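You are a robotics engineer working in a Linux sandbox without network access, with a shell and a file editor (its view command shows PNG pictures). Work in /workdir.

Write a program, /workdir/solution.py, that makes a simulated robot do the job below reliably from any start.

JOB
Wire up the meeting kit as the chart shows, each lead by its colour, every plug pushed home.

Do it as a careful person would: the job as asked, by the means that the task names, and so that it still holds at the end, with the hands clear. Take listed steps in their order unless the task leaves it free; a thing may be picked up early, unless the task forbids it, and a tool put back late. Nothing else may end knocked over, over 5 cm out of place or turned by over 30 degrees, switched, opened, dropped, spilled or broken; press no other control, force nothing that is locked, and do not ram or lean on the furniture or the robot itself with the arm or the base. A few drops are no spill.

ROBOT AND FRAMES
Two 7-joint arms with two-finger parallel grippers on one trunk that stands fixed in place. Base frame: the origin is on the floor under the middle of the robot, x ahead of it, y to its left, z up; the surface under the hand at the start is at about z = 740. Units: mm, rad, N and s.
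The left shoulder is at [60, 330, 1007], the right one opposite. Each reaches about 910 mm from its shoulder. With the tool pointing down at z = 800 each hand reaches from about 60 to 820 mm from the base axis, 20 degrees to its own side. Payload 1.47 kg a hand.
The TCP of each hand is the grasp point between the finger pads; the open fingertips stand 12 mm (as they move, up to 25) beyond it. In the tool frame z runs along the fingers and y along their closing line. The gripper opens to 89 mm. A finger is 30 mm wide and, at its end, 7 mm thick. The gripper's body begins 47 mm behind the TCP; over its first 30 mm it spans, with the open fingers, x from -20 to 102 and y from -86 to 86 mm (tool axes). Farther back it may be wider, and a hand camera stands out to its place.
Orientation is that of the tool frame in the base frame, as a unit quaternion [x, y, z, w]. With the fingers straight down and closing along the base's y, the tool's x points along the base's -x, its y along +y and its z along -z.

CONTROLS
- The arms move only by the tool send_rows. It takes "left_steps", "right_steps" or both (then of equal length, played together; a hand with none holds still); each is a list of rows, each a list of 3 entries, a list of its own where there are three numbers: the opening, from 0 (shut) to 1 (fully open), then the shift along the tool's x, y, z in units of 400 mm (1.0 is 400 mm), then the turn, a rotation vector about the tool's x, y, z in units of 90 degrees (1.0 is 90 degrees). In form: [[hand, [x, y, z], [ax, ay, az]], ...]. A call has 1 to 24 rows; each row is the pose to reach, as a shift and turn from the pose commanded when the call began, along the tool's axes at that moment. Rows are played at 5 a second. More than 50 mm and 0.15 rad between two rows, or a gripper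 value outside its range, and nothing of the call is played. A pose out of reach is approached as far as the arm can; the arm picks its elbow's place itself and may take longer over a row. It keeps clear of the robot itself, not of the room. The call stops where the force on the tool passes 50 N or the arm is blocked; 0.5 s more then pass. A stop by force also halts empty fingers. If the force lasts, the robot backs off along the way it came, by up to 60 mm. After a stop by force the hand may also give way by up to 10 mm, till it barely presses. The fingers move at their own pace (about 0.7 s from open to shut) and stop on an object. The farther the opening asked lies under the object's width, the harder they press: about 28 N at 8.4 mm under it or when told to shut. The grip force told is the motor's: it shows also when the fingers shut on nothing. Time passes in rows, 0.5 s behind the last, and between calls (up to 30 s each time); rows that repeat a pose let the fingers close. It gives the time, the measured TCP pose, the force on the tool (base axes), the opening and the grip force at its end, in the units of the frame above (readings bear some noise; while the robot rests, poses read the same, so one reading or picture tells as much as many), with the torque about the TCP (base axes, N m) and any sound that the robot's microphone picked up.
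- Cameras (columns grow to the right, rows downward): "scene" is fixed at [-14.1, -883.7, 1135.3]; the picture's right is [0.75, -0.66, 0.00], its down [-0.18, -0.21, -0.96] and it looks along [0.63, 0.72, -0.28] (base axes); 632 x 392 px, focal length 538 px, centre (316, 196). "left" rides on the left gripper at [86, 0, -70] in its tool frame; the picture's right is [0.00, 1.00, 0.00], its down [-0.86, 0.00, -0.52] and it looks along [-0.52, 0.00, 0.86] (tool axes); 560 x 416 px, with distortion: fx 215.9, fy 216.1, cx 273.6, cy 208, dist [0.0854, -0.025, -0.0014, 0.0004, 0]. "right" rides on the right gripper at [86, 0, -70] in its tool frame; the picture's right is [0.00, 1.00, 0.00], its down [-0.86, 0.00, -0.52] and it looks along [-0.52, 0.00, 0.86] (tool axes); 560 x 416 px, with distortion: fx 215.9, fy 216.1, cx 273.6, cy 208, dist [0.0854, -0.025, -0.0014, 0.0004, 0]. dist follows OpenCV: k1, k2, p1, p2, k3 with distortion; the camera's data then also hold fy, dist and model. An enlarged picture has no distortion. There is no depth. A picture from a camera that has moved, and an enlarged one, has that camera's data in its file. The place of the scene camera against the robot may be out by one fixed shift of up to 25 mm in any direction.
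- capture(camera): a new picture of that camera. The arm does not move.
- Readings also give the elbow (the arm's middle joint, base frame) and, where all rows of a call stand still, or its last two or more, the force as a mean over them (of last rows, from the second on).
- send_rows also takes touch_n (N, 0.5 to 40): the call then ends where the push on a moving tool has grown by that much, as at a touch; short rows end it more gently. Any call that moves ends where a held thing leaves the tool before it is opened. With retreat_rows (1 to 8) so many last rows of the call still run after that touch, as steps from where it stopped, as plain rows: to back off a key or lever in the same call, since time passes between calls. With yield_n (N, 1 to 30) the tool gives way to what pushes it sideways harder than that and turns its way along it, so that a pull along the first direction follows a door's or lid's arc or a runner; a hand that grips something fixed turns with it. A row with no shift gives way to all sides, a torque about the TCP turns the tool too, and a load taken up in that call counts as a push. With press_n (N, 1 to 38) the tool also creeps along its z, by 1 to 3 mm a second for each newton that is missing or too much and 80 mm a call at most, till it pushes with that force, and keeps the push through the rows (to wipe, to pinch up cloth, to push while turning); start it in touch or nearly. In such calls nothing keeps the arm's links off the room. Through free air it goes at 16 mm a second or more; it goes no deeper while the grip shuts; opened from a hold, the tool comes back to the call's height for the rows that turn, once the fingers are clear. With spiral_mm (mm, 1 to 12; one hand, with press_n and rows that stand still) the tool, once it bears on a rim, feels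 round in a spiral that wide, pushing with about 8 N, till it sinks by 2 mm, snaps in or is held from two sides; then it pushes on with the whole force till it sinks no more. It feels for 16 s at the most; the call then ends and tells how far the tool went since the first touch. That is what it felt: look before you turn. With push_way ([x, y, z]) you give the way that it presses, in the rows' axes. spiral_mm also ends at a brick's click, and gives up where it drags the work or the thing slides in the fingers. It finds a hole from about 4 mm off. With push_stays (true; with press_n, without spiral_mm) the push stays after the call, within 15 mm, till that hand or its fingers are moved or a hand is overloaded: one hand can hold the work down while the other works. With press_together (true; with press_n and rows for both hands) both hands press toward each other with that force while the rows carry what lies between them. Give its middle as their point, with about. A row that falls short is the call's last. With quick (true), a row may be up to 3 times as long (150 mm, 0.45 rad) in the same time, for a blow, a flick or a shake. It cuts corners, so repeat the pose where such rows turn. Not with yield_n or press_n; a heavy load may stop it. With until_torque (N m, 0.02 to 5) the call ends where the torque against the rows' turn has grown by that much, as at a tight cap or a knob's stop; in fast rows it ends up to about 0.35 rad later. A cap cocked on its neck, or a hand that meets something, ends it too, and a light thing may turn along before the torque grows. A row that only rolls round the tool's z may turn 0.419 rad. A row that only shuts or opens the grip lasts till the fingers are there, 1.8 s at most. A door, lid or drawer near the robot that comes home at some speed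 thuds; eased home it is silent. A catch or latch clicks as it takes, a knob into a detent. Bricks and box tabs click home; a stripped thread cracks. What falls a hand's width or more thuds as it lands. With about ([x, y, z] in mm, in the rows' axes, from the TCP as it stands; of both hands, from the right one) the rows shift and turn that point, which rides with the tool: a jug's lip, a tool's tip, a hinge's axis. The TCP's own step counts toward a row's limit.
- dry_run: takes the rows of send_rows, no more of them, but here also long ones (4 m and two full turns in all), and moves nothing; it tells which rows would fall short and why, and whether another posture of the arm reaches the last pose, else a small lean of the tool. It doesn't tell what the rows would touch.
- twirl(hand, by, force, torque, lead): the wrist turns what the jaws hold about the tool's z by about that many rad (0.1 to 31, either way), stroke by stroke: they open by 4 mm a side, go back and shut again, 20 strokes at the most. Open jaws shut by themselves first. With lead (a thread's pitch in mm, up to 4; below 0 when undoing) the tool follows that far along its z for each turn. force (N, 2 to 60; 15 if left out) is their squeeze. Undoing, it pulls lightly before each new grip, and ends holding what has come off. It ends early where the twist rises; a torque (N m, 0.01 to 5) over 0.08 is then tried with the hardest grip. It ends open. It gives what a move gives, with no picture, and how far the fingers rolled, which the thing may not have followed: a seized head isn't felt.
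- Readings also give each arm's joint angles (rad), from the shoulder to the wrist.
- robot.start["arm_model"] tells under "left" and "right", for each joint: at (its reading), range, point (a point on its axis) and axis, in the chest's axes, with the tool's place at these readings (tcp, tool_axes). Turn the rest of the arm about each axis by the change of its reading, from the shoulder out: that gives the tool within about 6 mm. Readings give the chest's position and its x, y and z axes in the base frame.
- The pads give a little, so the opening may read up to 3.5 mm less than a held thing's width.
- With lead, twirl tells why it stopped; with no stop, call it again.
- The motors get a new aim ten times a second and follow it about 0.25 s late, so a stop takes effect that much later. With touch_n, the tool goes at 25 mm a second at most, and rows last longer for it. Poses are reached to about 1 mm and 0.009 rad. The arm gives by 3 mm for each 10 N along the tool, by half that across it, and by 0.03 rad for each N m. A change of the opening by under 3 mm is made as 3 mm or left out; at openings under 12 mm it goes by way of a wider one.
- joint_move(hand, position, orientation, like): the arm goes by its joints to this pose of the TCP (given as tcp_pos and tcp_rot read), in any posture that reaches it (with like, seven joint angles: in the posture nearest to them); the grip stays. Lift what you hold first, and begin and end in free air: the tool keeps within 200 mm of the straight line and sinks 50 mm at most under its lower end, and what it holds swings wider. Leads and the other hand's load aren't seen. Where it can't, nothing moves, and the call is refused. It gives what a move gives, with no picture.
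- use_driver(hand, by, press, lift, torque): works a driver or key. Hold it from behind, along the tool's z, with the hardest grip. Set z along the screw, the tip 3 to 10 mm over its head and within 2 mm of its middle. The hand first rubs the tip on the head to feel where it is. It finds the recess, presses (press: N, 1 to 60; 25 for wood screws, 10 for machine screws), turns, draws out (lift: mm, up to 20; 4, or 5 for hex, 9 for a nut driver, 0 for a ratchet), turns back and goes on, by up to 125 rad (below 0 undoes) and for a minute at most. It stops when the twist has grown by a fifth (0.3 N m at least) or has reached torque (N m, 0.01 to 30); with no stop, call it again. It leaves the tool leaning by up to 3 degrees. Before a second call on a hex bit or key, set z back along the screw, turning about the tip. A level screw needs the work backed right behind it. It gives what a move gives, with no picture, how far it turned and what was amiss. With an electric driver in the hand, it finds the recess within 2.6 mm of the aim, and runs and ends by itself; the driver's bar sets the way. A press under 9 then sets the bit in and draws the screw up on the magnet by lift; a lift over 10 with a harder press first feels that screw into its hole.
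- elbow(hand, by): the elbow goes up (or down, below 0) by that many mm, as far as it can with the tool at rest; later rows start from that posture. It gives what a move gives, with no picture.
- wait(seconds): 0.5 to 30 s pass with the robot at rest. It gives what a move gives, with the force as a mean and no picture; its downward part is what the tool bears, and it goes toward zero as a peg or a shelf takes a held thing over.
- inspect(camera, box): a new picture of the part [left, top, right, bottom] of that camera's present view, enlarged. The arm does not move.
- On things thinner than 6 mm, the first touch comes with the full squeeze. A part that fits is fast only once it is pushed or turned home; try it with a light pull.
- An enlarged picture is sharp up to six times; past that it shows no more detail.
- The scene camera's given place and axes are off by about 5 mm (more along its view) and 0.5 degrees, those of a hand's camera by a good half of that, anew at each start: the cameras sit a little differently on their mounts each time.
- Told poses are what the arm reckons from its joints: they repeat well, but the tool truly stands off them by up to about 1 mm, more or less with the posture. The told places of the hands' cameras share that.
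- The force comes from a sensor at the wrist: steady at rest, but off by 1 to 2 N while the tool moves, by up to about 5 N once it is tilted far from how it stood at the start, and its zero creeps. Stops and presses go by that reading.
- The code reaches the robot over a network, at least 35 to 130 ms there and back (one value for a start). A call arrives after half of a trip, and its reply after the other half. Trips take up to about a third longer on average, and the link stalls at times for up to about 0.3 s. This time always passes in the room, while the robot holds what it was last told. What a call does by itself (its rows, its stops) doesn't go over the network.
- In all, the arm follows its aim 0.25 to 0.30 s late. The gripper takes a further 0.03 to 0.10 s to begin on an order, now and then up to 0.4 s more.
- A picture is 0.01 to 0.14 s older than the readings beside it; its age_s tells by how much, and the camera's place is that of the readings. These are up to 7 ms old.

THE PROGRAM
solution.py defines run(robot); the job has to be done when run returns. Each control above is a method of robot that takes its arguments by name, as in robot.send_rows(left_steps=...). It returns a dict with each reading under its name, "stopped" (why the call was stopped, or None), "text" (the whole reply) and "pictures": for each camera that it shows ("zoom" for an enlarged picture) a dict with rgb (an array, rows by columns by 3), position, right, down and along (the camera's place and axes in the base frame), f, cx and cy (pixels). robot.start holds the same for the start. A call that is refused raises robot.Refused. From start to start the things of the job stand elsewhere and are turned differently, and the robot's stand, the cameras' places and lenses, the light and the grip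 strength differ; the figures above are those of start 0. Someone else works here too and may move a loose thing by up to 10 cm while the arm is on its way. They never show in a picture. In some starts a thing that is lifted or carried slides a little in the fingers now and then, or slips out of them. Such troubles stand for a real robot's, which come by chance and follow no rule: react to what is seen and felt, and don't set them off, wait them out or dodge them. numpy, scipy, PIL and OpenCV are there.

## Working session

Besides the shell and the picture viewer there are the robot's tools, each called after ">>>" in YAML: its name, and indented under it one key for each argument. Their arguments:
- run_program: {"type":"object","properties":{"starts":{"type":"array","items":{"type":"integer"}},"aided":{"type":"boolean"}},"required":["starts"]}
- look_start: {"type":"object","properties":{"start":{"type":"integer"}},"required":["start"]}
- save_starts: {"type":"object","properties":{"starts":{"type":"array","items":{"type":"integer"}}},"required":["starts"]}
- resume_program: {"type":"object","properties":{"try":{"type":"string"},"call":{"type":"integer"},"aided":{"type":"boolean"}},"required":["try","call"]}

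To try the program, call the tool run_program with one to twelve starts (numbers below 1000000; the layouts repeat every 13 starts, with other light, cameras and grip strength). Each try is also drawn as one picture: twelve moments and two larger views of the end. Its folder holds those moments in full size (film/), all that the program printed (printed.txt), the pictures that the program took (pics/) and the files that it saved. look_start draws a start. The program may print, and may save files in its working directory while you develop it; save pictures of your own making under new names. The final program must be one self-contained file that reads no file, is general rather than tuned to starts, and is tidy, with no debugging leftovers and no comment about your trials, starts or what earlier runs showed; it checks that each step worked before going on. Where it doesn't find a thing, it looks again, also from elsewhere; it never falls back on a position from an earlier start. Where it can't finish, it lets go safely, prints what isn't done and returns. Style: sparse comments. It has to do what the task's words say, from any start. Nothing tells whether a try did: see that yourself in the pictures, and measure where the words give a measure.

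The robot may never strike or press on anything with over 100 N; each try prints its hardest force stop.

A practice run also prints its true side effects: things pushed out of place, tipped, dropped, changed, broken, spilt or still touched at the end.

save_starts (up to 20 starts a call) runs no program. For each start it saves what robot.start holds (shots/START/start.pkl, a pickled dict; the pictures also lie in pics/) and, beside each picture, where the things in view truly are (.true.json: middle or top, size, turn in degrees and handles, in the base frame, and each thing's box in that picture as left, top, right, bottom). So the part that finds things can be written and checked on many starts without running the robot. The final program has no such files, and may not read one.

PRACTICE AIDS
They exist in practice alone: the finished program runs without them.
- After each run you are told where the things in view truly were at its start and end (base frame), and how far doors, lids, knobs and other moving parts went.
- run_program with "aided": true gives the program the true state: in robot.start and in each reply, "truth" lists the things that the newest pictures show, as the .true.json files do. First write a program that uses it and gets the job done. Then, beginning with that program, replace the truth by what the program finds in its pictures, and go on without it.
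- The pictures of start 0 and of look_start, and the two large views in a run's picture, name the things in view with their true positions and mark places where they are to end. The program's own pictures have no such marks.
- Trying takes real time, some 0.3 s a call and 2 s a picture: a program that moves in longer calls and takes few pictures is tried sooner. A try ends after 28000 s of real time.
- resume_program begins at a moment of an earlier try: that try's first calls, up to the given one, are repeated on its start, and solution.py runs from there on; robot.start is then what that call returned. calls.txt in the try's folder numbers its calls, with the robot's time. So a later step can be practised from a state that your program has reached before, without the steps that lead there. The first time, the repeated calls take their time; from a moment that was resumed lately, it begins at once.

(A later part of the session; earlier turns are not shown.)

```bash
cd /workdir && cat src/c_plug.py src/d_sight.py
```

```text
def ring(x, radius):
    angle = np.arange(24) * np.pi / 12
    return np.column_stack([np.full(24, x), radius * np.cos(angle), radius * np.sin(angle)])


def plug_parts(kind):
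    """Point clouds whose hulls are the body, the boot and the start of the cord."""
    a, b = np.meshgrid(np.linspace(0, np.pi / 2, 5), np.linspace(0, np.pi / 2, 5))
    octant = np.stack([np.sin(a), np.cos(a) * np.cos(b), np.cos(a) * np.sin(b)], -1).reshape(-1, 3)
    corner = np.array([BODY_LENGTH, kind.width, kind.height]) / 2 - kind.corner + kind.corner * octant
    body = (corners((-1, 1), (-1, 1), (-1, 1))[:, None] * corner).reshape(-1, 3) - [BODY_LENGTH / 2, 0, 0]
    end = -BODY_LENGTH - BOOT_LENGTH
    boot = np.vstack([ring(-BODY_LENGTH, BOOT_RADII[0]), ring(end, BOOT_RADII[1])])
    return body, boot, np.vstack([ring(end, 3.4), ring(end - 12, 4.5)])


def plug_outline(view, pose, parts):
    """Points of the plug's silhouette, in its own axes, with their outward normals in the picture."""
    hulls = []
    for part in parts:
        flat = view.project(pose.place(part))
        if not np.isfinite(flat).all():
            return np.zeros((0, 3)), np.zeros((0, 2))
        order = cv2.convexHull(flat.astype(np.float32), returnPoints=False).ravel()
        hulls.append((part[order], flat[order]))
    points, normals = [], []
    for index, count in ((0, 110), (1, 36)):
        solid, flat = (np.vstack([a, a[:1]]) for a in hulls[index])
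        run = np.r_[0, np.cumsum(np.linalg.norm(np.diff(flat, axis=0), axis=1))]
        at = (np.arange(count) + 0.5) * run[-1] / count
        edge = np.searchsorted(run, at) - 1
        share = ((at - run[edge]) / (run[edge + 1] - run[edge]))[:, None]
        along = flat[edge + 1] - flat[edge]
        normal = along[:, ::-1] * [1, -1] / np.linalg.norm(along, axis=1)[:, None]
        where = flat[edge] + share * along
        normal *= np.sign(((where - flat.mean(0)) * normal).sum(1))[:, None]
        others = [h[1].astype(np.float32) for i, h in enumerate(hulls) if i != index]
        keep = [all(cv2.pointPolygonTest(o, (float(x), float(y)), True) < -2 for o in others) for x, y in where]
        points.append((solid[edge] + share * (solid[edge + 1] - solid[edge]))[keep])
        normals.append(normal[keep])
    return np.vstack(points), np.vstack(normals)


def hue_and_colourfulness(rgb):
    hsv = cv2.cvtColor(np.ascontiguousarray(rgb, np.float32), cv2.COLOR_RGB2HSV)
    return hsv[..., 0], hsv[..., 1] * hsv[..., 2] / (hsv[..., 2] + 0.08)


def colour_maps(rgb, span):
    """0 to 1: how much each pixel of a white-balanced picture is of each lead's colour.

    Black is what is much darker than its surroundings, and narrower than span pixels.
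    """
    hue, strength = hue_and_colourfulness(rgb)
    bright = rgb.max(-1) + 0.03
    around = cv2.morphologyEx(bright, cv2.MORPH_CLOSE, np.ones((int(span) | 1,) * 2, np.uint8))
    maps = {}
    for colour, (middle, reach, level) in HUES.items():
        off = abs((hue - middle + 180) % 360 - 180)
        maps[colour] = ramp(strength / level, 0.35, 0.8) * ramp(off, reach + 3, reach - 3)
    plain = ramp(strength, 0.45, 0.3) * (1 - maps["green"])
    maps["black"] = ramp(np.log(around / bright), 0.4, 0.8) * ramp(around, 0.35, 0.5) * plain
    return maps


def outline_map(rgb, colour):
    """An image that falls off where one leaves a plug of this colour."""
    rgb = cv2.GaussianBlur(rgb.astype(np.float32), (0, 0), 0.8)
    if colour == "black":
        return -0.7 * np.log(rgb.mean(2) + 0.05)
    hue, strength = hue_and_colourfulness(rgb)
    middle, reach, level = HUES[colour]
    return strength / level * np.clip(np.cos(np.radians(hue - middle)), 0, 1) ** (70 / reach)


def find_edges(image, where, normals, reach):
    """Offset along each normal of the steepest fall in the image, and that fall's size."""
    steps = np.arange(-reach - 2, reach + 2.01, 0.5)
    at = (where[:, None] + steps[None, :, None] * normals[:, None]).astype(np.float32)
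    line = cv2.remap(image, at, None, cv2.INTER_LINEAR, borderMode=cv2.BORDER_REPLICATE)
    fall = line[:, :-6] - line[:, 6:]
    steps = steps[3:-3]
    peak = (fall * (1 - 0.5 * (steps / (reach + 1)) ** 2))[:, 1:-1].argmax(1) + 1
    rows = np.arange(len(where))
    top = fall[rows, peak]
    return steps[peak] + 0.5 * crest(fall[rows, peak - 1], top, fall[rows, peak + 1]), top


def fit_plug(view, image, kind, guess, slack):
    """Moves the plug's model onto its outline in a colour map.

    slack is how far (mm, rad) the pose may be expected to lie from the guess, in the plug's axes.
    Returns the pose and the share of the outline that was found there.
    """
    parts, slack = plug_parts(kind), np.asarray(slack, float)
    scale = view.scale(guess.at)
    step, found = np.zeros(6), 0.0
    for reach in (3.0, 2.0, 1.2, 0.8, 0.6, 0.6):
        points, normals = plug_outline(view, guess.moved(step), parts)
        if len(points) < 20:
            return guess, 0.0
        where = view.project(guess.moved(step).place(points))
        offset, fall = find_edges(image, where, normals, max(2.0, round(reach * scale)))
        weight = np.clip(fall / 0.25, 0, 1) * (fall > 0.04)
        shifts = [view.project(guess.moved(step + 1e-4 * e).place(points)) - where for e in np.eye(6)]
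        slope = np.stack([(s * normals).sum(1) for s in shifts], 1) / 1e-4 / scale
        miss, change = offset / scale, np.zeros(6)
        for _ in range(6):
            trust = weight / (1 + ((miss - slope @ change) / (0.3 * reach)) ** 2) ** 2 / EDGE_NOISE ** 2
            normal = slope.T @ (slope * trust[:, None]) + np.diag(1 / slack ** 2)
            change = np.linalg.solve(normal, slope.T @ (trust * miss) - step / slack ** 2)
        step = step + change
        found = float(np.mean((fall > 0.07) & (abs(miss - slope @ change) < 0.4)))
    return guess.moved(step), found



def best_fit(view, rgb, colour, kind, guess, slack, shifts):
    """The best of the fits that begin at these shifts along the plug, since its nose can pass for its body."""
    image = outline_map(rgb, colour)
    fits = [fit_plug(view, image, kind, guess.moved(np.r_[shift, np.zeros(5)]), slack) for shift in shifts]
    return max(fits, key=lambda fit: fit[1])


def grasp_width(kind, grasp):
    """The width of what comes between the fingers: the body, else the boot, else the cord."""
    front = grasp.back - 15
    return kind.width if front < BODY_LENGTH else 2 * BOOT_RADII[0] if front < BODY_LENGTH + BOOT_LENGTH else 5.0


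def table_white(view, board):
    """The colour of the lit table top in this camera."""
    u, out = np.meshgrid(np.arange(*BOARD_SPAN, 4.0), np.arange(20, 200, 4.0))
    seen = view.sample(board.point(u, out, 0), np.dstack([view.rgb, view.clear()]).astype(np.float32))
    seen = seen[seen[..., 3] > 0.99][:, :3]
    shade = seen.min(1)
    return np.median(seen[shade >= np.percentile(shade, 60)], axis=0)


class Sight:
    """What a picture shows on the table before the board, but for the hidden solids."""

    def __init__(self, view, white, board, hidden=()):
        self.view, self.board = view, board
        ground = view.ground(board.table)
        scale = view.scale(ground[len(ground) // 2, ground.shape[1] // 2])
        self.rgb = view.rgb.astype(np.float32) / white
        smooth = cv2.GaussianBlur(self.rgb, (0, 0), max(0.5, 0.4 * scale))
        self.usable = view.clear() * (board.place(ground)[..., 1] > 7)
        shown = self.usable * view.without(hidden, 1 + 1.5 * scale)
        self.maps = {colour: (found * shown).astype(np.float32)
                     for colour, found in colour_maps(smooth, 55 * scale).items()}
        self.clutter = np.max([ramp(self.maps["black"], 0.7, 1.0)] + [self.maps[colour] for colour in HUES], axis=0)

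    def grid(self, height):
        u, out = np.meshgrid(np.arange(BOARD_SPAN[0] - 90, BOARD_SPAN[1] + 140, 2.0), np.arange(8, 276, 2.0))
        return self.board.point(u, out, height)

    def plugs(self, colour, kind):
        """The lying plugs of this colour as (score, pose), best first."""
        image = self.maps[colour]
        grid = self.grid(kind.height / 2)
        solid = cv2.blur(self.view.sample(grid, image), (5, 5))
        middles = grid[(solid > 0.55) & (solid > ndimage.maximum_filter(solid, 7) - 0.12)][:1500]
        if not len(middles):
            return []
        side, top = kind.width / 2, kind.height / 2
        body = corners((-13, -7, 0, 7, 13), (2 - side, 0, side - 2), (2.5 - top, top - 2.5))
        rest = np.vstack([corners((-20, -10, 0, 10), [-side - 9], [0]), corners((-20, -10, 0, 10), [side + 9], [0]),
                          corners((-21, -26, -31, -36), [0], [-1]), corners((21, 24, 27, 30), [0], [0]),
                          corners((-27, -33), (-8, 8), [-1])])
        turns = np.array([turn(yaw) for yaw in np.arange(48) * np.pi / 24])
        spots = middles[:, None, None] + np.vstack([rest, body]) @ turns.transpose(0, 2, 1)
        seen = self.view.sample(spots.reshape(len(middles), -1, 3), image).reshape(spots.shape[:-1])
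        left, right, tail, nose, neck, body = (part.mean(-1) for part in np.split(seen, [4, 8, 12, 16, 20], -1))
        score = body - 0.5 * np.maximum(left, right) - 0.5 * nose + 0.25 * tail - 0.3 * neck
        found = []
        while score.max() > PLUG_SCORE:
            i, j = np.unravel_index(score.argmax(), score.shape)
            found.append((float(score[i, j]), Pose(middles[i] + turns[j][:, 0] * BODY_LENGTH / 2, turns[j])))
            score[np.linalg.norm(middles - middles[i], axis=1) < 22] = 0
        return found

    def crowding(self, pose, kind):
        """For each grasp, the share of its fingers' landing place that other things take up."""
        scale = self.view.scale(pose.at)
        cord = np.vstack([ring(-50, 4.0), ring(-76, 5.5)]) - [0, 0, kind.height / 2 - 3]
        own = [pose.place(part) for part in plug_parts(kind) + (cord, corners((0, kind.nose), (-7, 7), (-3, 3)))]
        others = self.clutter * self.view.without(own, 1 + 1.2 * scale)
        tall = cv2.morphologyEx(others, cv2.MORPH_OPEN, cv2.getStructuringElement(cv2.MORPH_ELLIPSE,
                                                                                  (int(8 * scale) | 1,) * 2))

        def share(image, xs, ys, height):
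            sides = [pose.place(corners(xs, side * ys, [height - kind.height / 2])) for side in (-1, 1)]
            return sum((self.view.sample(side, image) > 0.5).mean() for side in sides)

        shares = []
        for grasp in GRASPS:
            xs = np.arange(-15, 16, 1.5) - grasp.back
            ys = grasp_width(kind, grasp) / 2 + np.arange(1.5, grasp.gap + 8.5)
            edge = pose.place(corners(xs[[0, -1]], (-ys[-1], ys[-1]), [0]))
            on_board = self.board.place(edge)[:, 1].min() < 8
            cords = share(others, xs, ys, 3) * (1.0 if grasp.rise < 3 else 0.15)
            shares.append(cords + 2 * share(tall, xs, ys, 8) + on_board)
        return np.array(shares)

    def free_spot(self, near, own=None):
        """A plug's pose on bare table near a point; the cord of its own colour doesn't count."""
        bare = self.usable * (cv2.blur(self.rgb.min(2), (3, 3)) > 0.3)
        if own is not None:
            bare = np.maximum(bare, cv2.dilate(self.maps[own], np.ones((3, 3), np.uint8)))
        for colour, found in self.maps.items():
            bare = bare * (found < 0.4) if colour != own else bare
        grid = self.grid(3.0)
        taken = 1 - self.view.sample(grid, bare.astype(np.float32))
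        u, out = np.moveaxis(self.board.place(grid), -1, 0)
        cost = (3000 * cv2.blur(taken, (27, 33)) + 500 * cv2.blur(taken, (41, 45))
                + np.linalg.norm((grid - near)[..., :2], axis=-1))
        cost[(out < 60) | (out > 200) | (u < BOARD_SPAN[0]) | (u > BOARD_SPAN[1])] = np.inf
        middle = grid.reshape(-1, 3)[cost.argmin()]
        return Pose(middle + self.board.inward * BODY_LENGTH / 2, turn(self.board.yaw))

    def cord_after(self, colour, pose, socket):
        """Points along which a plug's cord will lie once the plug is in that socket."""
        grid = self.grid(3.0)
        cord = grid[self.view.sample(grid, self.maps[colour]) > 0.4]
        end = pose.place([-150, 0, 0])
        if len(cord):
            end = cord[np.linalg.norm(cord - end, axis=1).argmin()]
        start, bend = socket - 20 * self.board.inward, socket - 110 * self.board.inward
        share = np.linspace(0, 1, 30)[:, None]
        return (1 - share) ** 2 * start + 2 * share * (1 - share) * bend + share ** 2 * end
```

```bash
cd /workdir && cat src/e_arm.py src/f_chart.py src/y_dbg.py src/z_run.py
```

```text
class Chain:
    """One arm's kinematics, to choose postures that keep its joints and its elbow in bounds."""

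    def __init__(self, start, name):
        model = start["arm_model"][name]
        chest = Pose(np.array(start["chest position"], float), np.array(start["chest axes"], float).T)
        self.rest, self.limits = np.array(model["at"]), np.array(model["range"])
        self.points = chest.place(model["point"])
        self.spins = np.array(model["axis"]) @ chest.axes.T
        self.spins /= np.linalg.norm(self.spins, axis=1)[:, None]
        self.tool = Pose(np.array(model["tcp"]), np.array(model["tool_axes"]).T).carried_by(chest)
        self.side = np.sign(self.points[0, 1])
        self.elbow_limit = abs(self.points[0, 1]) + ELBOW_ROOM[name]

    def forward(self, joints):
        """The tool's pose, the Jacobian (m, rad) and the elbow's place."""
        turns = Rotation.from_rotvec(self.spins * (joints - self.rest)[:, None]).as_matrix()
        axes, shift = np.eye(3), np.zeros(3)
        points, spins = np.zeros((7, 3)), np.zeros((7, 3))
        for k in range(7):
            points[k], spins[k] = axes @ self.points[k] + shift, axes @ self.spins[k]
            axes = axes @ turns[k]
            shift = points[k] - axes @ self.points[k]
        tool = self.tool.carried_by(Pose(shift, axes))
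        return tool, np.vstack([np.cross(spins, tool.at - points).T / 1000, spins.T]), points[3]

    def settle(self, joints, goal, rounds=3):
        for _ in range(rounds):
            tool, jacobian, _ = self.forward(joints)
            miss = np.r_[(goal.at - tool.at) / 1000, Rotation.from_matrix(goal.axes @ tool.axes.T).as_rotvec()]
            joints = joints + jacobian.T @ np.linalg.solve(jacobian @ jacobian.T + 2e-5 * np.eye(6), miss)
        return joints

    def follow(self, joints, goal):
        """The postures that the arm passes on a straight way to the goal."""
        passed = []
        for pose in between(self.forward(joints)[0], goal, 30.0, 0.15):
            joints = self.settle(joints, pose, 1)
            passed.append(joints)
        return passed[:-1] + [self.settle(joints, goal)]

    def postures(self, goal):
        """Postures that reach the goal, each with how far its elbow is swung from the top."""
        reach = goal.at - self.points[0]
        joints = np.array([np.arctan2(reach[1], reach[0]) * self.spins[0, 2], 0.3, 0, 2.0, 0, 0.8, 0])
        tool, jacobian, _ = self.forward(joints)
        joints[6] = wrap(goal.yaw - tool.yaw) * np.sign(jacobian[5, 6])
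        top = self.follow(joints, goal)[-1]
        found = [(top, 0.0)]
        for sense in (1, -1):
            joints, way = top, sense * np.eye(7)[0]
            for count in range(1, 17):
                idle = np.linalg.svd(self.forward(joints)[1])[2][-1]
                way = idle * np.sign(idle @ way)
                joints = self.settle(joints + 0.2 * way, goal, 2)
                found.append((joints, 0.2 * count))
        return [(np.r_[joints[:6], wrap(joints[6])], swing) for joints, swing in found]

    def strain(self, joints):
        """0 for an easy posture, more near a bound, infinite beyond one."""
        room = np.minimum(joints - self.limits[:, 0], self.limits[:, 1] - joints).min()
        elbow = self.forward(joints)[2]
        outward = self.side * elbow[1]
        if room < 0.06 or joints[3] < 0.62 or not 40 < outward < self.elbow_limit or elbow[2] < 1080:
            return np.inf
        return 12 * max(0.0, 0.25 - room) + 4 * max(0.0, 0.95 - joints[3])

    def plan(self, poses, present):
        """The best posture in which to begin a way through the poses, and its cost."""
        best = (np.inf, None)
        for first, swing in sorted(self.postures(poses[0]), key=lambda found: found[1]):
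            cost = 0.5 * swing + 0.08 * abs(first - present).max()
            joints, worst = first, 0.0
            for pose in poses:
                if cost + worst >= best[0]:
                    break
                passed = self.follow(joints, pose)
                joints = passed[-1]
                reached = np.linalg.norm(self.forward(joints)[0].at - pose.at) < 1.0
                worst = max([worst] + [self.strain(j) for j in passed]) if reached else np.inf
            if cost + worst < best[0]:
                best = (cost + worst, first)
        return best


def between(start, goal, step, swing):
    """Evenly spaced poses after start, up to the goal."""
    shift = goal.at - start.at
    spin = Rotation.from_matrix(goal.axes @ start.axes.T).as_rotvec()
    count = int(max(1, np.ceil(np.linalg.norm(shift) / step), np.ceil(np.linalg.norm(spin) / swing)))
    return [Pose(start.at + shift * k / count, Rotation.from_rotvec(spin * k / count).as_matrix() @ start.axes)
            for k in range(1, count + 1)]


def shifted(pose, shift):
    return Pose(pose.at + shift, pose.axes)


class Hand:
    """One arm with its gripper and camera."""

    def __init__(self, robot, name):
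        self.robot, self.name = robot, name
        self.chain = Chain(robot.start, name)
        self.mount, self.white, self.table = None, None, TABLE_GUESS
        self.note(robot.start)
        self.aim, self.grip = self.pose, self.opening
        self.wide = View(robot.start["pictures"][name], None, self.pose, self.opening)
        self.camera = Pose(self.wide.origin, self.wide.axes).seen_from(self.pose)

    def note(self, reply):
        def read(key):
            return np.array(reply[self.name + "_" + key], float)

        self.pose = Pose(read("tcp_pos"), Rotation.from_quat(read("tcp_rot")).as_matrix())
        self.force, self.joints, self.opening = read("wrist_force"), read("joint angles"), float(read("opening"))
        self.stopped = reply["stopped"]
        self.heard = " ".join(line for line in reply["text"].splitlines() if line.startswith("heard"))
        dbg("  ", self.name, reply["time"], self.pose.at, "F", self.force, "o", self.opening, "j7", self.joints[6], "el", read("elbow")[1], self.heard, self.stopped or "")

    def move(self, *goals, opening=None, step=40.0, hold=0, **options):
        """Goes straight through the goals; False if the way was cut short."""
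        if opening is not None:
            self.grip = float(np.clip(opening, 0, FULL_OPENING))
        poses = [self.aim]
        for goal in goals:
            poses += between(poses[-1], goal, step, 0.12)
        poses = poses[1:] + poses[-1:] * hold
        for first in range(0, len(poses), 24):
            chunk = poses[first:first + 24]
            rows = []
            for pose in chunk:
                at, axes = pose.seen_from(self.aim)
                spin = Rotation.from_matrix(axes).as_rotvec() / (np.pi / 2)
                rows.append([self.grip / FULL_OPENING, (at / 400).tolist(), spin.tolist()])
            self.note(self.robot.send_rows(**{self.name + "_steps": rows}, **options))
            self.aim = self.pose if self.stopped else chunk[-1]
            if self.stopped:
                return False
        return True

    def set_fingers(self, opening):
        return self.move(opening=opening, hold=1 + int(abs(opening - self.opening) / 25))

    def trim(self, goal):
        """Takes up what the arm misses of a goal that it was sent to, in free air."""
        for _ in range(3):
            miss = goal.at - self.pose.at
            if np.linalg.norm(miss[1:]) < 0.5:
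                break
            self.move(shifted(self.aim, 0.6 * miss * [0, 1, 1]), hold=1)
        self.aim = self.pose

    def feel_round(self, way, force):
        """Presses along the way and searches in a spiral for the hole."""
        rows = [[self.grip / FULL_OPENING, [0, 0, 0], [0, 0, 0]]] * 4
        self.note(self.robot.send_rows(**{self.name + "_steps": rows}, press_n=force, spiral_mm=5,
                                       push_way=(way @ self.aim.axes).tolist()))
        self.aim = self.pose

    def travel(self, goal, posture):
        """Goes through free air to the goal, in the given posture."""
        try:
            self.note(self.robot.joint_move(hand=self.name, position=goal.at.tolist(), like=posture.tolist(),
                                            orientation=Rotation.from_matrix(goal.axes).as_quat().tolist()))
        except self.robot.Refused as refusal:
            dbg("REFUSED", refusal)
            return False
        self.aim = self.pose if self.stopped else goal
        return not self.stopped

    def go(self, *choices):
        """Travels to one of these poses; the earlier ones are preferred."""
        plans = [self.chain.plan([goal], self.joints) for goal in choices]
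        for k in sorted(range(len(plans)), key=lambda k: plans[k][0] + 0.25 * k):
            if plans[k][1] is not None and self.travel(choices[k], plans[k][1]):
                return True
        return False

    def rise(self, height):
        """Goes straight up until the TCP is that high over the table."""
        return self.move(shifted(self.aim, UP * max(0.0, self.table + height - self.aim.at[2])), step=20)

    def look(self, point=None, zoom=1.0):
        """A picture, enlarged about a point in the room if one is given."""
        if point is None:
            picture = truth(self.robot.capture(camera=self.name))["pictures"][self.name]
        else:
            self.wide.origin, self.wide.axes = self.camera.carried_by(self.pose)
            size = np.array(self.wide.rgb.shape[1::-1], float)
            half = size / zoom / 2
            middle = np.clip(np.nan_to_num(self.wide.project(point)), half, size - half)
            box = [int(round(edge)) for edge in np.r_[middle - half, middle + half]]
            picture = truth(self.robot.inspect(camera=self.name, box=box))["pictures"]["zoom"]
        return keep(self, View(picture, self.mount, self.pose, self.opening))



def line_ends(mask):
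    """The two upper ends of the largest U in an upright mask, as (column, row)."""
    labels, count = ndimage.label(cv2.morphologyEx(mask, cv2.MORPH_CLOSE, np.ones((11, 3), np.uint8)))
    for label in np.argsort(-np.bincount(labels.ravel())[1:])[:5] + 1:
        rows, columns = np.nonzero(labels == label)
        middle, width, height = (columns.min() + columns.max()) / 2, np.ptp(columns), np.ptp(rows)
        if min(width, height) < 12 or rows[abs(columns - middle) < 2].min() < rows.min() + height / 2:
            continue
        tips = [half & (rows <= rows[half].min() + 6) for half in (columns < middle, columns > middle)]
        if all(rows[tip].min() < rows.min() + height / 3 for tip in tips):
            return [(columns[tip].mean(), rows[tip].min()) for tip in tips]
    return []


def read_chart(view, white, board):
    """The colour that the chart leads to each socket, or None if it can't be read."""
    u, height = np.meshgrid(np.arange(-100.0, 900.0), np.arange(400.0, -30.0, -1))
    rgb = view.sample(board.point(u, -180, height)) / white
    maps = colour_maps(rgb, 25)
    ends = []
    for colour in HUES:
        thin = cv2.morphologyEx(maps[colour], cv2.MORPH_TOPHAT, np.ones((17, 17), np.uint8))
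        ends += line_ends((thin > 0.5).astype(np.uint8))
    if len(ends) < 2 * len(HUES):
        return None
    columns, rows = np.array(ends).T
    row = np.polyfit(columns, rows, 1)

    # The chart draws the sockets at their true spacing; bend allows for its being seen aslant.
    def layout(first, last, bend):
        share = (SOCKET_U - SOCKET_U[first]) / (SOCKET_U[last] - SOCKET_U[first])
        return columns.min() + np.ptp(columns) * share * (1 + bend) / (1 + bend * share)

    layouts = [layout(first, last, bend) for first in (0, 1) for last in (-2, -1) for bend in np.arange(-.3, .3, .005)]
    misses = [abs(ports[:, None] - columns).min(0).max() for ports in layouts]
    if min(misses) > 0.01 * np.ptp(columns) or abs(np.polyval(row, columns) - rows).max() > 6:
        return None
    wiring = {}
    for index, column in enumerate(layouts[np.argmin(misses)]):
        x, y = int(round(column)), int(np.polyval(row, column))
        shares = {colour: found[y + 6:y + 16, x - 1:x + 2].mean() for colour, found in maps.items()}
        if max(shares.values()) > 0.5:
            wiring[index] = max(shares, key=shares.get)
    for colour in maps:
        kinds = [SOCKET_KIND[index] for index in wiring if wiring[index] == colour]
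        if len(kinds) != 2 or kinds[0] != kinds[1]:
            return None
    return wiring

import pickle as _pk
np.set_printoptions(precision=2, suppress=True, linewidth=250)
_n = [0]


def dbg(*a):
    print(*[round(float(x), 3) if isinstance(x, (float, np.floating)) else x for x in a])


def keep(hand, view):
    _n[0] += 1
    _pk.dump(dict(hand=hand.name, picture=dict(view.picture), mount=hand.mount, tool=tuple(view.tool), opening=view.opening, white=hand.white), open("v%03d.pkl" % _n[0], "wb"))
    print("   pic", _n[0], hand.name, round(view.focal[0]))
    return view



LEADS = {"red": "dc", "orange": "usb", "yellow": "lan", "green": "audio", "blue": "lan", "black": "video"}
_T = []


def truth(reply):
    _T[:] = reply.get("truth") or []
    return reply


def versus(tag, colour, kind, pose):
    mid = pose.place([(kind.nose - 40) / 2, 0, 0])
    same = [t for t in _T if t["name"] == colour + " plug"]
    if same:
        t = min(same, key=lambda t: np.linalg.norm(mid - t["centre"]))
        dbg("   TRUTH", tag, colour, "est-true", mid - t["centre"], "yaw", np.degrees(wrap(pose.yaw - np.radians(t["yaw"] + 90))), "tilt", t["tilt"], t["foot_top_z"])


import sys


class Tee:
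    def __init__(self):
        self.old, self.f = sys.stdout, open("log.txt", "w", buffering=1)

    def write(self, t):
        self.f.write(t)

    def flush(self):
        self.f.flush()


def run(robot):
    job = Job(robot)
    sys.stdout = Tee()
    try:
        job.locate_board()
        job.measure()
        job.study_chart()
        job.wire()
    except (Stuck, robot.Refused) as trouble:
        print("Stopped:", trouble)
    job.finish()
    missing = ["%s at socket %d" % (job.wiring[index], index + 1) for index in job.open_sockets()]
    sys.stdout = sys.stdout.old
    print("All plugs are home." if job.wiring and not missing else "Not done: " + (", ".join(missing) or "all leads"))
```

```bash
cd /workdir && cat src/g_job.py
```

```text
class Stuck(Exception):
    """The job can't go on."""


Loose = namedtuple("Loose", "colour pose score sight")


class Job:
    def __init__(self, robot):
        self.hands = [Hand(robot, name) for name in HANDS]
        self.board, self.wiring = None, {}
        self.seated, self.parked, self.sights = set(), set(), {}
        self.setbacks = Counter()
        self.bad_grasps = []
        self.blanks = []

    def kind(self, colour):
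        return KINDS[next(SOCKET_KIND[index] for index in self.wiring if self.wiring[index] == colour)]

    def open_sockets(self, colour=None):
        return [index for index in sorted(self.wiring)
                if index not in self.seated and colour in (None, self.wiring[index])]

    def seat(self, index, out=0.0):
        return Pose(self.board.socket(index) - out * self.board.inward, turn(self.board.yaw))

    def station(self, hand, aside, out, height, yaw=0.0, lean=0.0):
        """Brings a hand before the board, so far to its own side of the robot; the other one makes way."""
        side = hand.chain.side
        u = self.board.place([self.board.origin[0], side * aside, 0])[0]
        self.make_way(hand)
        return hand.go(*[Pose(self.board.point(u, out, height), tool_axes(self.board.yaw + side * (yaw + more), lean))
                         for more in (0.0, 0.12, 0.25, -0.25)])

    def make_way(self, hand):
        self.parked.discard(hand.name)
        for other in self.hands:
            if other is not hand:
                self.park(other)

    def park(self, hand):
        if hand.name in self.parked:
            return
        if hand.aim.at[2] < hand.table + HOVER_HEIGHT - 1:
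            hand.rise(HOVER_HEIGHT)
        side = hand.chain.side
        u = self.board.place([self.board.origin[0], side * 290, 0])[0]
        if not hand.go(*[Pose(self.board.point(u, out, 260), tool_axes(self.board.yaw + side * yaw))
                         for out, yaw in ((150, 0.0), (150, 0.15), (150, -0.15), (150, -0.3), (110, 0.3))]):
            raise Stuck("the %s hand can't get out of the way" % hand.name)
        self.parked.add(hand.name)

    def locate_board(self):
        views = [hand.wide for hand in self.hands]
        for ahead, aside in ((400, 200), (480, 260), (330, 200), (0, 0)):
            self.board, match = find_board(views, TABLE_GUESS)
            dbg("board", self.board.origin, self.board.yaw, match)
            if match > 0.6:
                return
            views = []
            for hand in self.hands if ahead else ():
                place = np.array([ahead, hand.chain.side * aside, TABLE_GUESS + 250])
                hand.go(*[Pose(place, tool_axes(hand.chain.side * yaw)) for yaw in (0.0, 0.2, -0.3)])
                views.append(hand.look())
        raise Stuck("the kit wasn't found")

    def feel_table(self, hand, out):
        """Touches a bare spot of the table and notes its height as this arm reckons it."""
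        self.park(hand)
        view = hand.look()
        hand.white = table_white(view, self.board)
        near = self.board.point(self.board.place([self.board.origin[0], hand.chain.side * 170, 0])[0], out, 0)
        spot = Sight(view, hand.white, self.board).free_spot(near).place([-BODY_LENGTH / 2, 0, 0])
        above = np.r_[spot[:2], TABLE_GUESS + HOVER_HEIGHT]
        self.make_way(hand)
        if not hand.go(*[Pose(above, tool_axes(self.board.yaw + hand.chain.side * yaw)) for yaw in (0.1, 0.3, -0.3)]):
            return False
        hand.move(shifted(hand.aim, -45 * UP), opening=24, step=15, hold=1)
        rest = hand.force
        if not hand.move(shifted(hand.aim, -70 * UP), step=3, touch_n=3):
            hand.move(shifted(hand.aim, -3 * UP), hold=2)
        touched = hand.force[2] - rest[2] > 1.5
        if touched:
            hand.table = hand.pose.at[2] - finger_reach(hand.opening)
        dbg("table", hand.name, hand.table)
        hand.move(shifted(hand.aim, 80 * UP), opening=FULL_OPENING, step=20)
        return touched

    def measure(self):
        """Finds the table's height, the sockets' places and how the cameras sit on the hands."""
        for out in (90, 150, 60):
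            touched = [self.feel_table(hand, out) for hand in self.hands]
            if all(touched) and abs(self.hands[0].table - self.hands[1].table) < 2.5:
                break
        else:
            raise Stuck("the table's height is unclear")
        table = np.mean([hand.table for hand in self.hands])
        self.board = Board(np.r_[self.board.origin[:2], table + SOCKET_HEIGHT], self.board.yaw)
        views = []
        for shift in (0, 45, -40):
            for hand in self.hands[::-1]:
                for aside, out, height, yaw in ((70, 45, 110, 0.1), (140, 75, 110, 0.85), (170, 110, 100, 0.1),
                                                (280, 50, 125, 0.1)):
                    if self.station(hand, aside + shift, out, height, yaw):
                        views.append((hand.name, hand.look()))
            result = calibrate(views, self.board)
            if result is not None:
                self.board, mounts = result
                for hand in self.hands:
                    hand.mount = mounts[hand.name]
                return
            self.board = find_board([view for _, view in views], table)[0]
        raise Stuck("the sockets weren't found")

    def study_chart(self):
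        middle = SOCKET_U[-1] / 2
        for hand, shift, out, zoom in ((1, 0, 150, 1.8), (0, 0, 150, 1.8), (1, 90, 110, 1.5), (0, -90, 110, 1.5),
                                       (1, 0, 190, 1.3)):
            hand = self.hands[hand]
            aside = hand.chain.side * self.board.point(middle + shift, 0, 0)[1]
            if self.station(hand, max(aside, -40), out, 340, 0.05, 0.6):
                view = hand.look(self.board.point(middle + shift, -200, 150), zoom)
                self.wiring = read_chart(view, hand.white, self.board) or {}
                dbg("chart", self.wiring)
                if self.wiring:
                    return
        raise Stuck("the chart couldn't be read")

    def sight(self, hand, point=None, zoom=1.0):
        hidden = [self.seat(index).place(np.vstack(plug_parts(KINDS[SOCKET_KIND[index]])[:2])) for index in self.seated]
        return Sight(hand.look(point, zoom), hand.white, self.board, hidden)

    def survey(self, effort):
        """The loose plugs that are still to go in; with effort, the hands look from nearer places too."""
        for hand in self.hands:
            self.park(hand)
        self.sights = {hand.name: self.sight(hand) for hand in self.hands}
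        sights = list(self.sights.values())
        for hand in self.hands if effort else ():
            for aside in (40, 220, 400):
                if self.station(hand, aside, 220 - 50 * effort, 170, 0.3 * (effort - 1)):
                    sights.append(self.sight(hand))
        loose = []
        for colour in sorted({self.wiring[index] for index in self.open_sockets()}):
            found = []
            for sight in sights:
                for score, pose in sight.plugs(colour, self.kind(colour)):
                    ray = pose.at - sight.view.origin
                    score -= 0.25 * max(0.0, np.hypot(*ray[:2]) / -ray[2] - 0.7)
                    score -= 0.2 * sum(np.linalg.norm(pose.at - at) < 15 for at in self.blanks)
                    if score > 0.8 - 0.12 * effort:
                        found.append(Loose(colour, pose, score, sight))
            best = []
            for plug in sorted(found, key=lambda plug: -plug.score):
                if all(np.linalg.norm(plug.pose.place([-15, 0, 0]) - other.pose.place([-15, 0, 0])) > 24 for other in best):
                    best.append(plug)
            loose += best[:len(self.open_sockets(colour))]
        dbg("survey", effort, [(p.colour, self.board.place(p.pose.at).round().tolist(), round(p.pose.yaw, 2), round(float(p.score), 2)) for p in loose])
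        return loose

    def socket_for(self, plug, loose):
        """The socket that keeps a lead's two ends from crossing."""
        sockets = self.open_sockets(plug.colour)
        u = self.board.place(plug.pose.at)[0]
        twins = [self.board.place(other.pose.at)[0] for other in loose if other.colour == plug.colour and other is not plug]
        return sockets[0] if u < (twins[0] if twins else SOCKET_U[sockets].mean()) else sockets[-1]

    def choose(self, loose):
        """The plug to take next: one that lies free, and whose cord won't come to lie on another."""
        def cost(plug):
            cord = plug.sight.cord_after(plug.colour, plug.pose, self.board.socket(self.socket_for(plug, loose)))
            gaps = [np.linalg.norm((cord - other.pose.place([-15, 0, 0]))[:, :2], axis=1).min()
                    for other in loose if other is not plug]
            crowding = plug.sight.crowding(plug.pose, self.kind(plug.colour))[0]
            return (sum(np.exp(-(gap / 32) ** 2) for gap in gaps) + min(4 * crowding, 0.6) + max(0.0, 1 - plug.score)
                    + self.board.place(plug.pose.at)[1] / 2000 + 0.15 * self.setbacks[plug.colour])

        dbg("costs", [round(float(cost(p)), 2) for p in loose])
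        return min(loose, key=cost)

    def wire(self):
        effort = 0
        for _ in range(60):
            if not self.open_sockets() and self.verify():
                return
            loose = [plug for plug in self.survey(effort) if self.setbacks[plug.colour] < 10]
            if not loose:
                effort += 1
                if effort > 3:
                    raise Stuck("no plug is left that can be taken")
                continue
            effort = 0
            plug = self.choose(loose)
            index = self.socket_for(plug, loose)
            dbg("=== TAKE", plug.colour, index)
            if self.plug_in(plug, index):
                self.seated.add(index)
                self.blanks, self.bad_grasps = [], []
            else:
                dbg("=== SETBACK", plug.colour)
                self.setbacks[plug.colour] += 1

    def tool_over(self, hand, pose, back, height, flip=False):
        at = pose.place([-back, 0, 0])
        return Pose(np.r_[at[:2], hand.table + height], tool_axes(pose.yaw + np.pi * flip))

    def approach(self, pose, index):
        """Brings a hand over a plug, in a posture that also serves for the way on.

        Returns the hand and whether it is turned round, so that it can only shift the plug.
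        """
        goal = self.seat(index, 10)
        hands = sorted(self.hands, key=lambda hand: -hand.chain.side * (pose.at[1] + goal.at[1]))
        for flip in (False, True):
            for hand in hands:
                if min(hand.chain.side * pose.at[1], hand.chain.side * goal.at[1]) < -150 and hand is hands[1]:
                    continue
                last = self.seat(index, 90) if flip else goal
                way = [self.tool_over(hand, where, GRASPS[0].back, height, flip) for where, height in
                       ((pose, HOVER_HEIGHT), (pose, FINGER_LENGTH), (pose, CARRY_HEIGHT), (last, 48))]
                cost, posture = hand.chain.plan(way, hand.joints)
                dbg("plan", hand.name, flip, cost)
                if posture is not None:
                    self.make_way(hand)
                    if hand.travel(way[0], posture):
                        return hand, flip
        return None, False

    def close_look(self, hand, colour, guess):
        """The exact pose of the plug that lies near the guess, or None, and the sight of it."""
        kind = self.kind(colour)
        sight = self.sight(hand, guess.place([-15, 0, 0]), 3.0)
        best, most = None, 0.45
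        for score, rough in sight.plugs(colour, kind)[:3]:
            pose, found = best_fit(sight.view, sight.rgb, colour, kind, rough, (3, 3, 0.4, 0.03, 0.04, 0.15), (0, -5, -10, 5))
            dbg("close", score, found, pose.seen_from(guess).at, pose.seen_from(guess).yaw, pose.pitch)
            found -= np.linalg.norm(pose.at - guess.at) / 400
            if score > 0.65 and found > most:
                best, most = Pose(np.r_[pose.at[:2], hand.table + kind.height / 2], turn(pose.yaw)), found
        return best, sight

    def pick(self, hand, colour, pose, grasp, flip):
        """Closes the fingers on the plug; False, with the hand raised again, if they don't hold it."""
        kind = self.kind(colour)
        low = self.tool_over(hand, pose, grasp.back, FINGER_LENGTH + grasp.rise, flip)
        hand.move(shifted(low, 60 * UP), opening=grasp_width(kind, grasp) + 2 * grasp.gap, step=15, hold=2)
        if hand.move(low, step=5, hold=1, touch_n=5) or hand.pose.at[2] - low.at[2] < 1.5:
            hand.set_fingers(0)
            dbg("width", hand.opening - kind.width)
            if (abs(hand.opening - kind.width + 0.2) < 0.65) if grasp.firm else (hand.opening > 2):
                return True
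            hand.set_fingers(hand.opening + 2 * grasp.gap + 4)
        hand.rise(HOVER_HEIGHT)
        return False

    def plug_in(self, plug, index):
        """One go at a plug. It ends with the hand empty and raised."""
        kind, pose = self.kind(plug.colour), plug.pose
        for _ in range(3):
            guess = pose
            hand, flip = self.approach(guess, index)
            if hand is None:
                return False
            pose, sight = self.close_look(hand, plug.colour, guess)
            if pose is None:
                self.blanks.append(guess.at)
                return False
            if np.linalg.norm(pose.at - guess.at) < 20 and abs(wrap(pose.yaw - guess.yaw)) < 0.2:
                break
        else:
            return False
        versus("hover", plug.colour, kind, pose)

        crowding = sight.crowding(pose, kind)
        tried = Counter(grasp for at, grasp in self.bad_grasps if np.linalg.norm(at - pose.at) < 20)
        grasp = GRASPS[int(np.argmin([g.cost + 6 * np.sqrt(share) + 5 * tried[g] for g, share in zip(GRASPS, crowding)]))]
        dbg("grasp", GRASPS.index(grasp), crowding)
        if not self.pick(hand, plug.colour, pose, grasp, flip):
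            self.bad_grasps.append((pose.at, grasp))
            return False
        held = pose.seen_from(hand.pose)
        held = Pose(held.at * [1, 0, 1], tool_axes(np.pi * flip).T)
        if grasp.firm and not flip and self.insert(hand, plug.colour, held, index):
            self.let_go(hand)
            return True
        self.set_down(hand, plug.colour, held, index)
        return False

    def tool_for(self, held, pose):
        """The tool's pose that puts the held plug at this pose."""
        axes = pose.axes @ held.axes.T
        return Pose(pose.at - axes @ held.at, axes)

    def carry(self, hand, goal):
        """Takes the held plug over the other leads to the goal; False if it snags or is lost."""
        width = hand.opening
        high = [Pose(np.r_[pose.at[:2], hand.table + CARRY_HEIGHT], pose.axes) for pose in (hand.aim, goal)]
        return hand.move(*high, goal, step=5, touch_n=5) and abs(hand.opening - width) < 1.5

    def in_hand(self, hand, colour, held):
        """A picture of the plug in the fingers, its pose there, and how well that matches."""
        guess = held.carried_by(hand.pose)
        view = hand.look(guess.place([-5, 0, 0]), 3.5)
        pose, found = best_fit(view, view.rgb / hand.white, colour, self.kind(colour), guess,
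                               (3, 1.5, 0.1, 0.01, 0.005, 0.02), (0, -5, -10, 5))
        versus("held", colour, self.kind(colour), guess)
        dbg("in hand", pose.seen_from(guess).at, found)
        return view, pose.seen_from(hand.pose), found

    def insert(self, hand, colour, held, index):
        """Carries the plug to its socket and pushes it home; else leaves it in the hand, clear of the socket."""
        kind, inward, socket = self.kind(colour), self.board.inward, self.board.socket(index)
        _, first, first_found = self.in_hand(hand, colour, held)
        if -first.at[0] < 16.0:
            return False
        before = self.seat(index, kind.nose + STANDOFF)
        before = self.tool_for(held, shifted(before, UP * (hand.table - self.board.table + AIM_HIGH)))
        if not self.carry(hand, before):
            return False
        view, second, found = self.in_hand(hand, colour, held)
        if abs(second.at[0] - first.at[0]) > 1.8 or found < first_found - 0.25:
            dbg("SLID")
            return False
        hole, match = find_socket(view, self.board, index, 4.0, hole_only=True)
        offset = (hole if match > 0.6 else socket) - second.carried_by(hand.pose).at
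        shift = (offset @ self.board.along) * self.board.along + (offset @ inward - kind.nose - 5) * inward
        near = Pose(np.r_[(hand.pose.at + shift)[:2], before.at[2]], before.axes)
        dbg("hole", hole - socket, match, "shift", shift)
        hand.move(near, step=4, hold=2)
        hand.trim(near)
        rest, width = hand.force, hand.opening
        home = self.push(hand, rest, 7.0)
        if not home and abs(hand.opening - width) < 1.5:
            dbg("SPIRAL")
            self.unload(hand)
            hand.move(near, step=4, hold=1)
            hand.feel_round(inward, 20)
            home = "snap" in hand.heard
            if (hand.pose.at - near.at) @ inward > 7 or home:
                home = self.push(hand, rest, 2.5, inside=True)
        if not home:
            self.unload(hand)
            hand.move(shifted(hand.aim, inward * ((before.at - hand.aim.at) @ inward)), step=4)
        return home

    def push(self, hand, rest, first_step, inside=False):
        """Pushes by small steps, giving way sideways, until the plug clicks or the force is too much."""
        inward, width = self.board.inward, hand.opening
        clicked, touch, step = inside and "snap" in hand.heard, None, first_step * inward
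        for _ in range(30):
            hand.move(shifted(hand.aim, step), step=3, hold=2)
            if clicked:
                return True
            force, depth = hand.force - rest, hand.pose.at @ inward
            push = -force @ inward
            clicked = "snap" in hand.heard
            if touch is None and push > 3:
                touch = depth
            inside = inside or (touch is not None and depth - touch > 1.5)
            if push > (MOST_PUSH if inside else 20) or hand.stopped or abs(hand.opening - width) > 1.5:
                return clicked
            step = (1.5 if clicked else 2.5) * inward + inside * np.clip(0.15 * (force + push * inward), -1, 1)
        return False

    def unload(self, hand):
        hand.move(hand.pose, step=5, hold=1)

    def let_go(self, hand):
        self.unload(hand)
        hand.set_fingers(max(hand.opening + 10, 14))
        hand.rise(HOVER_HEIGHT)

    def set_down(self, hand, colour, held, index):
        """Lays the plug, if it is still held, on bare table near its socket, pointing at the board."""
        kind = self.kind(colour)
        dbg("set down", hand.opening)
        if hand.opening > 2:
            near = (self.seat(index, 90).at + hand.pose.at) / 2
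            spot = self.sights[hand.name].free_spot(near, colour)
            spot = Pose(np.r_[spot.at[:2], hand.table + kind.height / 2 + 0.5], spot.axes)
            if not self.carry(hand, self.tool_for(held, spot)) and hand.pose.at[2] > hand.table + 40:
                hand.move(Pose(np.r_[hand.aim.at[:2], self.tool_for(held, spot).at[2]], hand.aim.axes), step=5, touch_n=4)
        self.let_go(hand)

    def verify(self):
        """Looks at every plugged socket; those whose plug isn't there count as open again."""
        for index in sorted(self.seated):
            seat, colour = self.seat(index), self.wiring[index]
            hand = max(self.hands, key=lambda hand: hand.chain.side * seat.at[1])
            for again in (False, True):
                if again or hand.name in self.parked or abs(hand.pose.at[1] - seat.at[1]) > 100:
                    self.station(hand, hand.chain.side * (seat.at[1] - 70 * (not again)), 30, 120, 0.1)
                view = hand.look(seat.place([-15, 0, 0]), 4.0)
                pose, found = best_fit(view, view.rgb / hand.white, colour, self.kind(colour), seat,
                                       (3, 2, 0.3, 0.01, 0.01, 0.02), (0, -5))
                dbg("verify", index, colour, pose.seen_from(seat).at, found)
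                if found > 0.35 and np.linalg.norm(pose.at - seat.at) < 4.5:
                    break
            else:
                self.seated.remove(index)
        return not self.open_sockets()

    def finish(self):
        for hand in self.hands:
            if self.board is not None:
                self.park(hand)
```

```bash
cd /workdir && ls runs runs/010_start4 | head -80; cat tmp/sm.sh; cat tmp/vw.py; bash tmp/sm.sh 010_start4 | cut -c1-260 | tail -90
```

```text
runs:
002_start0
003_start0
004_start0
005_start0
006_start0
006_start3
008_start0
009_start0
010_start1
010_start2
010_start3
010_start4

runs/010_start4:
calls.txt
film
film.png
log.txt
pics
printed.txt
solution.py
v001.pkl
v002.pkl
v003.pkl
v004.pkl
v005.pkl
v006.pkl
v007.pkl
v008.pkl
v009.pkl
v010.pkl
v011.pkl
v012.pkl
v013.pkl
v014.pkl
v015.pkl
v016.pkl
v017.pkl
v018.pkl
v019.pkl
v020.pkl
v021.pkl
v022.pkl
v023.pkl
v024.pkl
v025.pkl
v026.pkl
v027.pkl
v028.pkl
v029.pkl
v030.pkl
v031.pkl
v032.pkl
v033.pkl
v034.pkl
v035.pkl
v036.pkl
v037.pkl
v038.pkl
v039.pkl
v040.pkl
v041.pkl
v042.pkl
v043.pkl
v044.pkl
v045.pkl
v046.pkl
v047.pkl
v048.pkl
v049.pkl
v050.pkl
v051.pkl
v052.pkl
v053.pkl
v054.pkl
v055.pkl
v056.pkl
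v057.pkl
v058.pkl
# compact summary of a run's log
for r in "$@"; do echo "## $r"; python3 - "$r" <<'PY'
import sys,re
line=''
t='0'
for l in open('/workdir/runs/%s/log.txt'%sys.argv[1]):
    l=l.rstrip()
    m=re.match(r'\s+(left|right) ([\d.]+) \[',l)
    if m:
        t=m.group(2)
        if 'stopped' in l: line+=' STOP'
        h=re.search(r'heard: (\w+)',l)
        if h: line+=' <%s %s>'%(h.group(1),re.search(r'F \[\s*(\S+)',l).group(1))
        continue
    w=l.split()
    if not w or w[0] in('costs','TRUTH'): continue
    if w[0]=='pic': pic=w[1]; continue
    if l.startswith('=== TAKE'): print(line); line='%6s %s %s'%(t,w[2],w[3])
    elif w[0]=='plan': line+=' %s%s'%(w[1][0].upper(),'f' if w[2]=='True' else '')+('!' if w[3]=='inf' else '')
    elif w[0]=='close':
        if 'p'+pic not in line.split(): line+=' p%s c%s/%s'%(pic,w[1][:4],w[2][:4])
    elif w[0]=='grasp': line+=' g'+w[1]
    elif w[0]=='width': line+=' w'+w[1]
    elif l.startswith('in hand'): x=re.findall(r'-?[\d.]+',l); line+=' h%s/%s'%(x[0],x[3][:4])
    elif w[0]=='hole': x=re.findall(r'-?\d[\d.]*',l); line+=' o(%s,%s,%s)'%(x[1],x[2],x[3][:4])
    elif w[0]=='survey':
        if w[1]!='0': line+=' survey'+w[1]
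    elif w[0]=='verify': x=re.findall(r'-?\d[\d.]*',l); line+=('\n' if x[0]=='0' else '')+' v%s:%s/%s'%(x[0],x[1],x[4][:4])
    elif w[0]=='calib': line+=' '+' '.join(w[:3])
    elif w[0]=='chart': line+=' chart'+('OK' if len(w)>5 else 'NO')
    elif l.startswith('=== SETBACK'): line+=' SETBACK'
    else: line+=' '+l.strip()[:150]
print(line,'end',t)
PY
done
import sys,pickle,glob; sys.path.insert(0,'/workdir')
from lib import *
def lv(run,n,mount='saved'):
    d=pickle.load(open('/workdir/runs/%s/v%03d.pkl'%(run,n),'rb'))
    v=View(d['picture'],d['mount'] if isinstance(mount,str) else mount,Pose(*d['tool']),d['opening']); v.hand=d['hand']; v.white=d['white']; v.mount=d['mount']
    return v
def sheet(ims,path,cols=3,scale=1.0):
    h=max(i.shape[0] for i in ims); w=max(i.shape[1] for i in ims)
    rows=(len(ims)+cols-1)//cols
    S=np.zeros((rows*h,cols*w,3),np.uint8)
    for k,i in enumerate(ims):
        if i.ndim==2: i=np.dstack([i]*3)
        S[k//cols*h:k//cols*h+i.shape[0],k%cols*w:k%cols*w+i.shape[1]]=np.clip(i,0,255)
    if scale!=1: S=cv2.resize(S,None,fx=scale,fy=scale,interpolation=cv2.INTER_AREA if scale<1 else cv2.INTER_CUBIC)
    cv2.imwrite(path,S[...,::-1])
## 010_start4
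 board [648. 356. 768.] 0.0 0.822 STOP table left 740.943 STOP table right 739.957 calib 34 0.159 chartOK
  58.0 yellow 2 L p14 c1.25/0.94 g0 w-0.2 h-0.7/0.77 h-1.86/0.65 o(0.58,-0.72,0.94) <snap -13.8>
  93.8 green 12 R p19 c1.23/0.97 g0 w0.0 h0.59/0.77 h0.42/0.81 o(-0.87,0.1,0.91) <snap -16.9>
 143.0 blue 5 L p24 c1.12/1.0 g0 w-0.2 h-1.33/0.70 h-0.14/0.71 o(0.57,0.12,0.93) <snap -8.9>
 180.1 red 6 L p29 c1.20/0.62 g0 w-0.2 h-0.29/0.69 h-0.51/0.74 o(-0.01,-0.61,0.92) <snap -14.5>
 215.9 green 7 R p34 c1.24/0.99 g0 w0.0 h0.04/0.71 h0.19/0.70 o(-0.,-0.54,0.92) <snap -15.4>
 252.7 black 8 R p39 c1.11/0.95 g0 w-0.2 h0.19/0.69 h-0.51/0.65 o(0.25,-0.51,0.96) <snap -12.2>
 288.3 orange 9 R p44 c1.25/0.99 g0 w-0.2 h0.03/0.81 h0.85/0.69 o(-0.08,-0.27,0.96) <snap -14.7>
 327.6 black 10 R p49 c1.16/0.91 g3 w-0.2 set down 20.8 SETBACK
 351.3 orange 11 R p52 c1.25/0.93 g0 w0.2 h0.73/0.90 h1.19/0.84 o(-0.52,0.17,0.96) <snap -32.5>
 404.9 black 10 R p57 c1.25/0.84 g0 w-0.2 h0.42/0.63 h-0.13/0.60 o(-0.12,-0.11,0.95) <snap -16.6>
 438.1 blue 3 L p62 c1.19/0.9 g7 STOP SETBACK
 450.1 yellow 1 L p65 c1.25/1.0 g8 STOP SETBACK
 462.3 blue 3 L p68 c1.21/0.9 g5 STOP SETBACK
 473.9 yellow 1 L p71 c1.25/1.0 g6 STOP SETBACK
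 486.1 red 0 L p74 c1.15/0.98 g0 w-0.2 h-1.06/0.8 h-1.42/0.67 o(0.19,-0.51,0.90) <snap -9.1>
 534.2 blue 3 L p79 c1.22/0.90 g7 STOP SETBACK
 545.0 yellow 1 L p82 c1.25/1.0 g8 STOP SETBACK
 557.9 blue 3 L p85 c1.23/0.88 g5 STOP SETBACK
 568.8 yellow 1 L p88 c1.25/1.0 g6 STOP SETBACK
 581.1 blue 3 L p91 c1.21/0.93 g3 STOP SETBACK
 592.4 yellow 1 L p94 c1.25/1.0 g4 STOP SETBACK
 604.2 blue 3 L p97 c1.22/0.91 g0 STOP SETBACK
 615.8 yellow 1 L p100 c1.25/1.0 g2 STOP SETBACK
 627.3 blue 3 L p103 c1.22/0.90 g1 STOP SETBACK
 638.6 yellow 1 L p106 c1.25/1.0 g0 STOP SETBACK
 650.4 blue 3 L p109 c1.21/0.90 g7 STOP SETBACK
 660.8 yellow 1 L p112 c1.24/0.98 g1 STOP SETBACK
 672.5 blue 3 L p115 c1.21/0.90 g2 STOP SETBACK
 683.8 yellow 1 L p118 c1.25/1.0 g3 STOP SETBACK
 695.4 blue 3 L p121 c1.21/0.94 g5 STOP SETBACK
 706.3 yellow 1 L p124 c1.25/1.0 g4 STOP SETBACK survey1 survey2 survey3 Stopped: no plug is left that can be taken end 797.1
```

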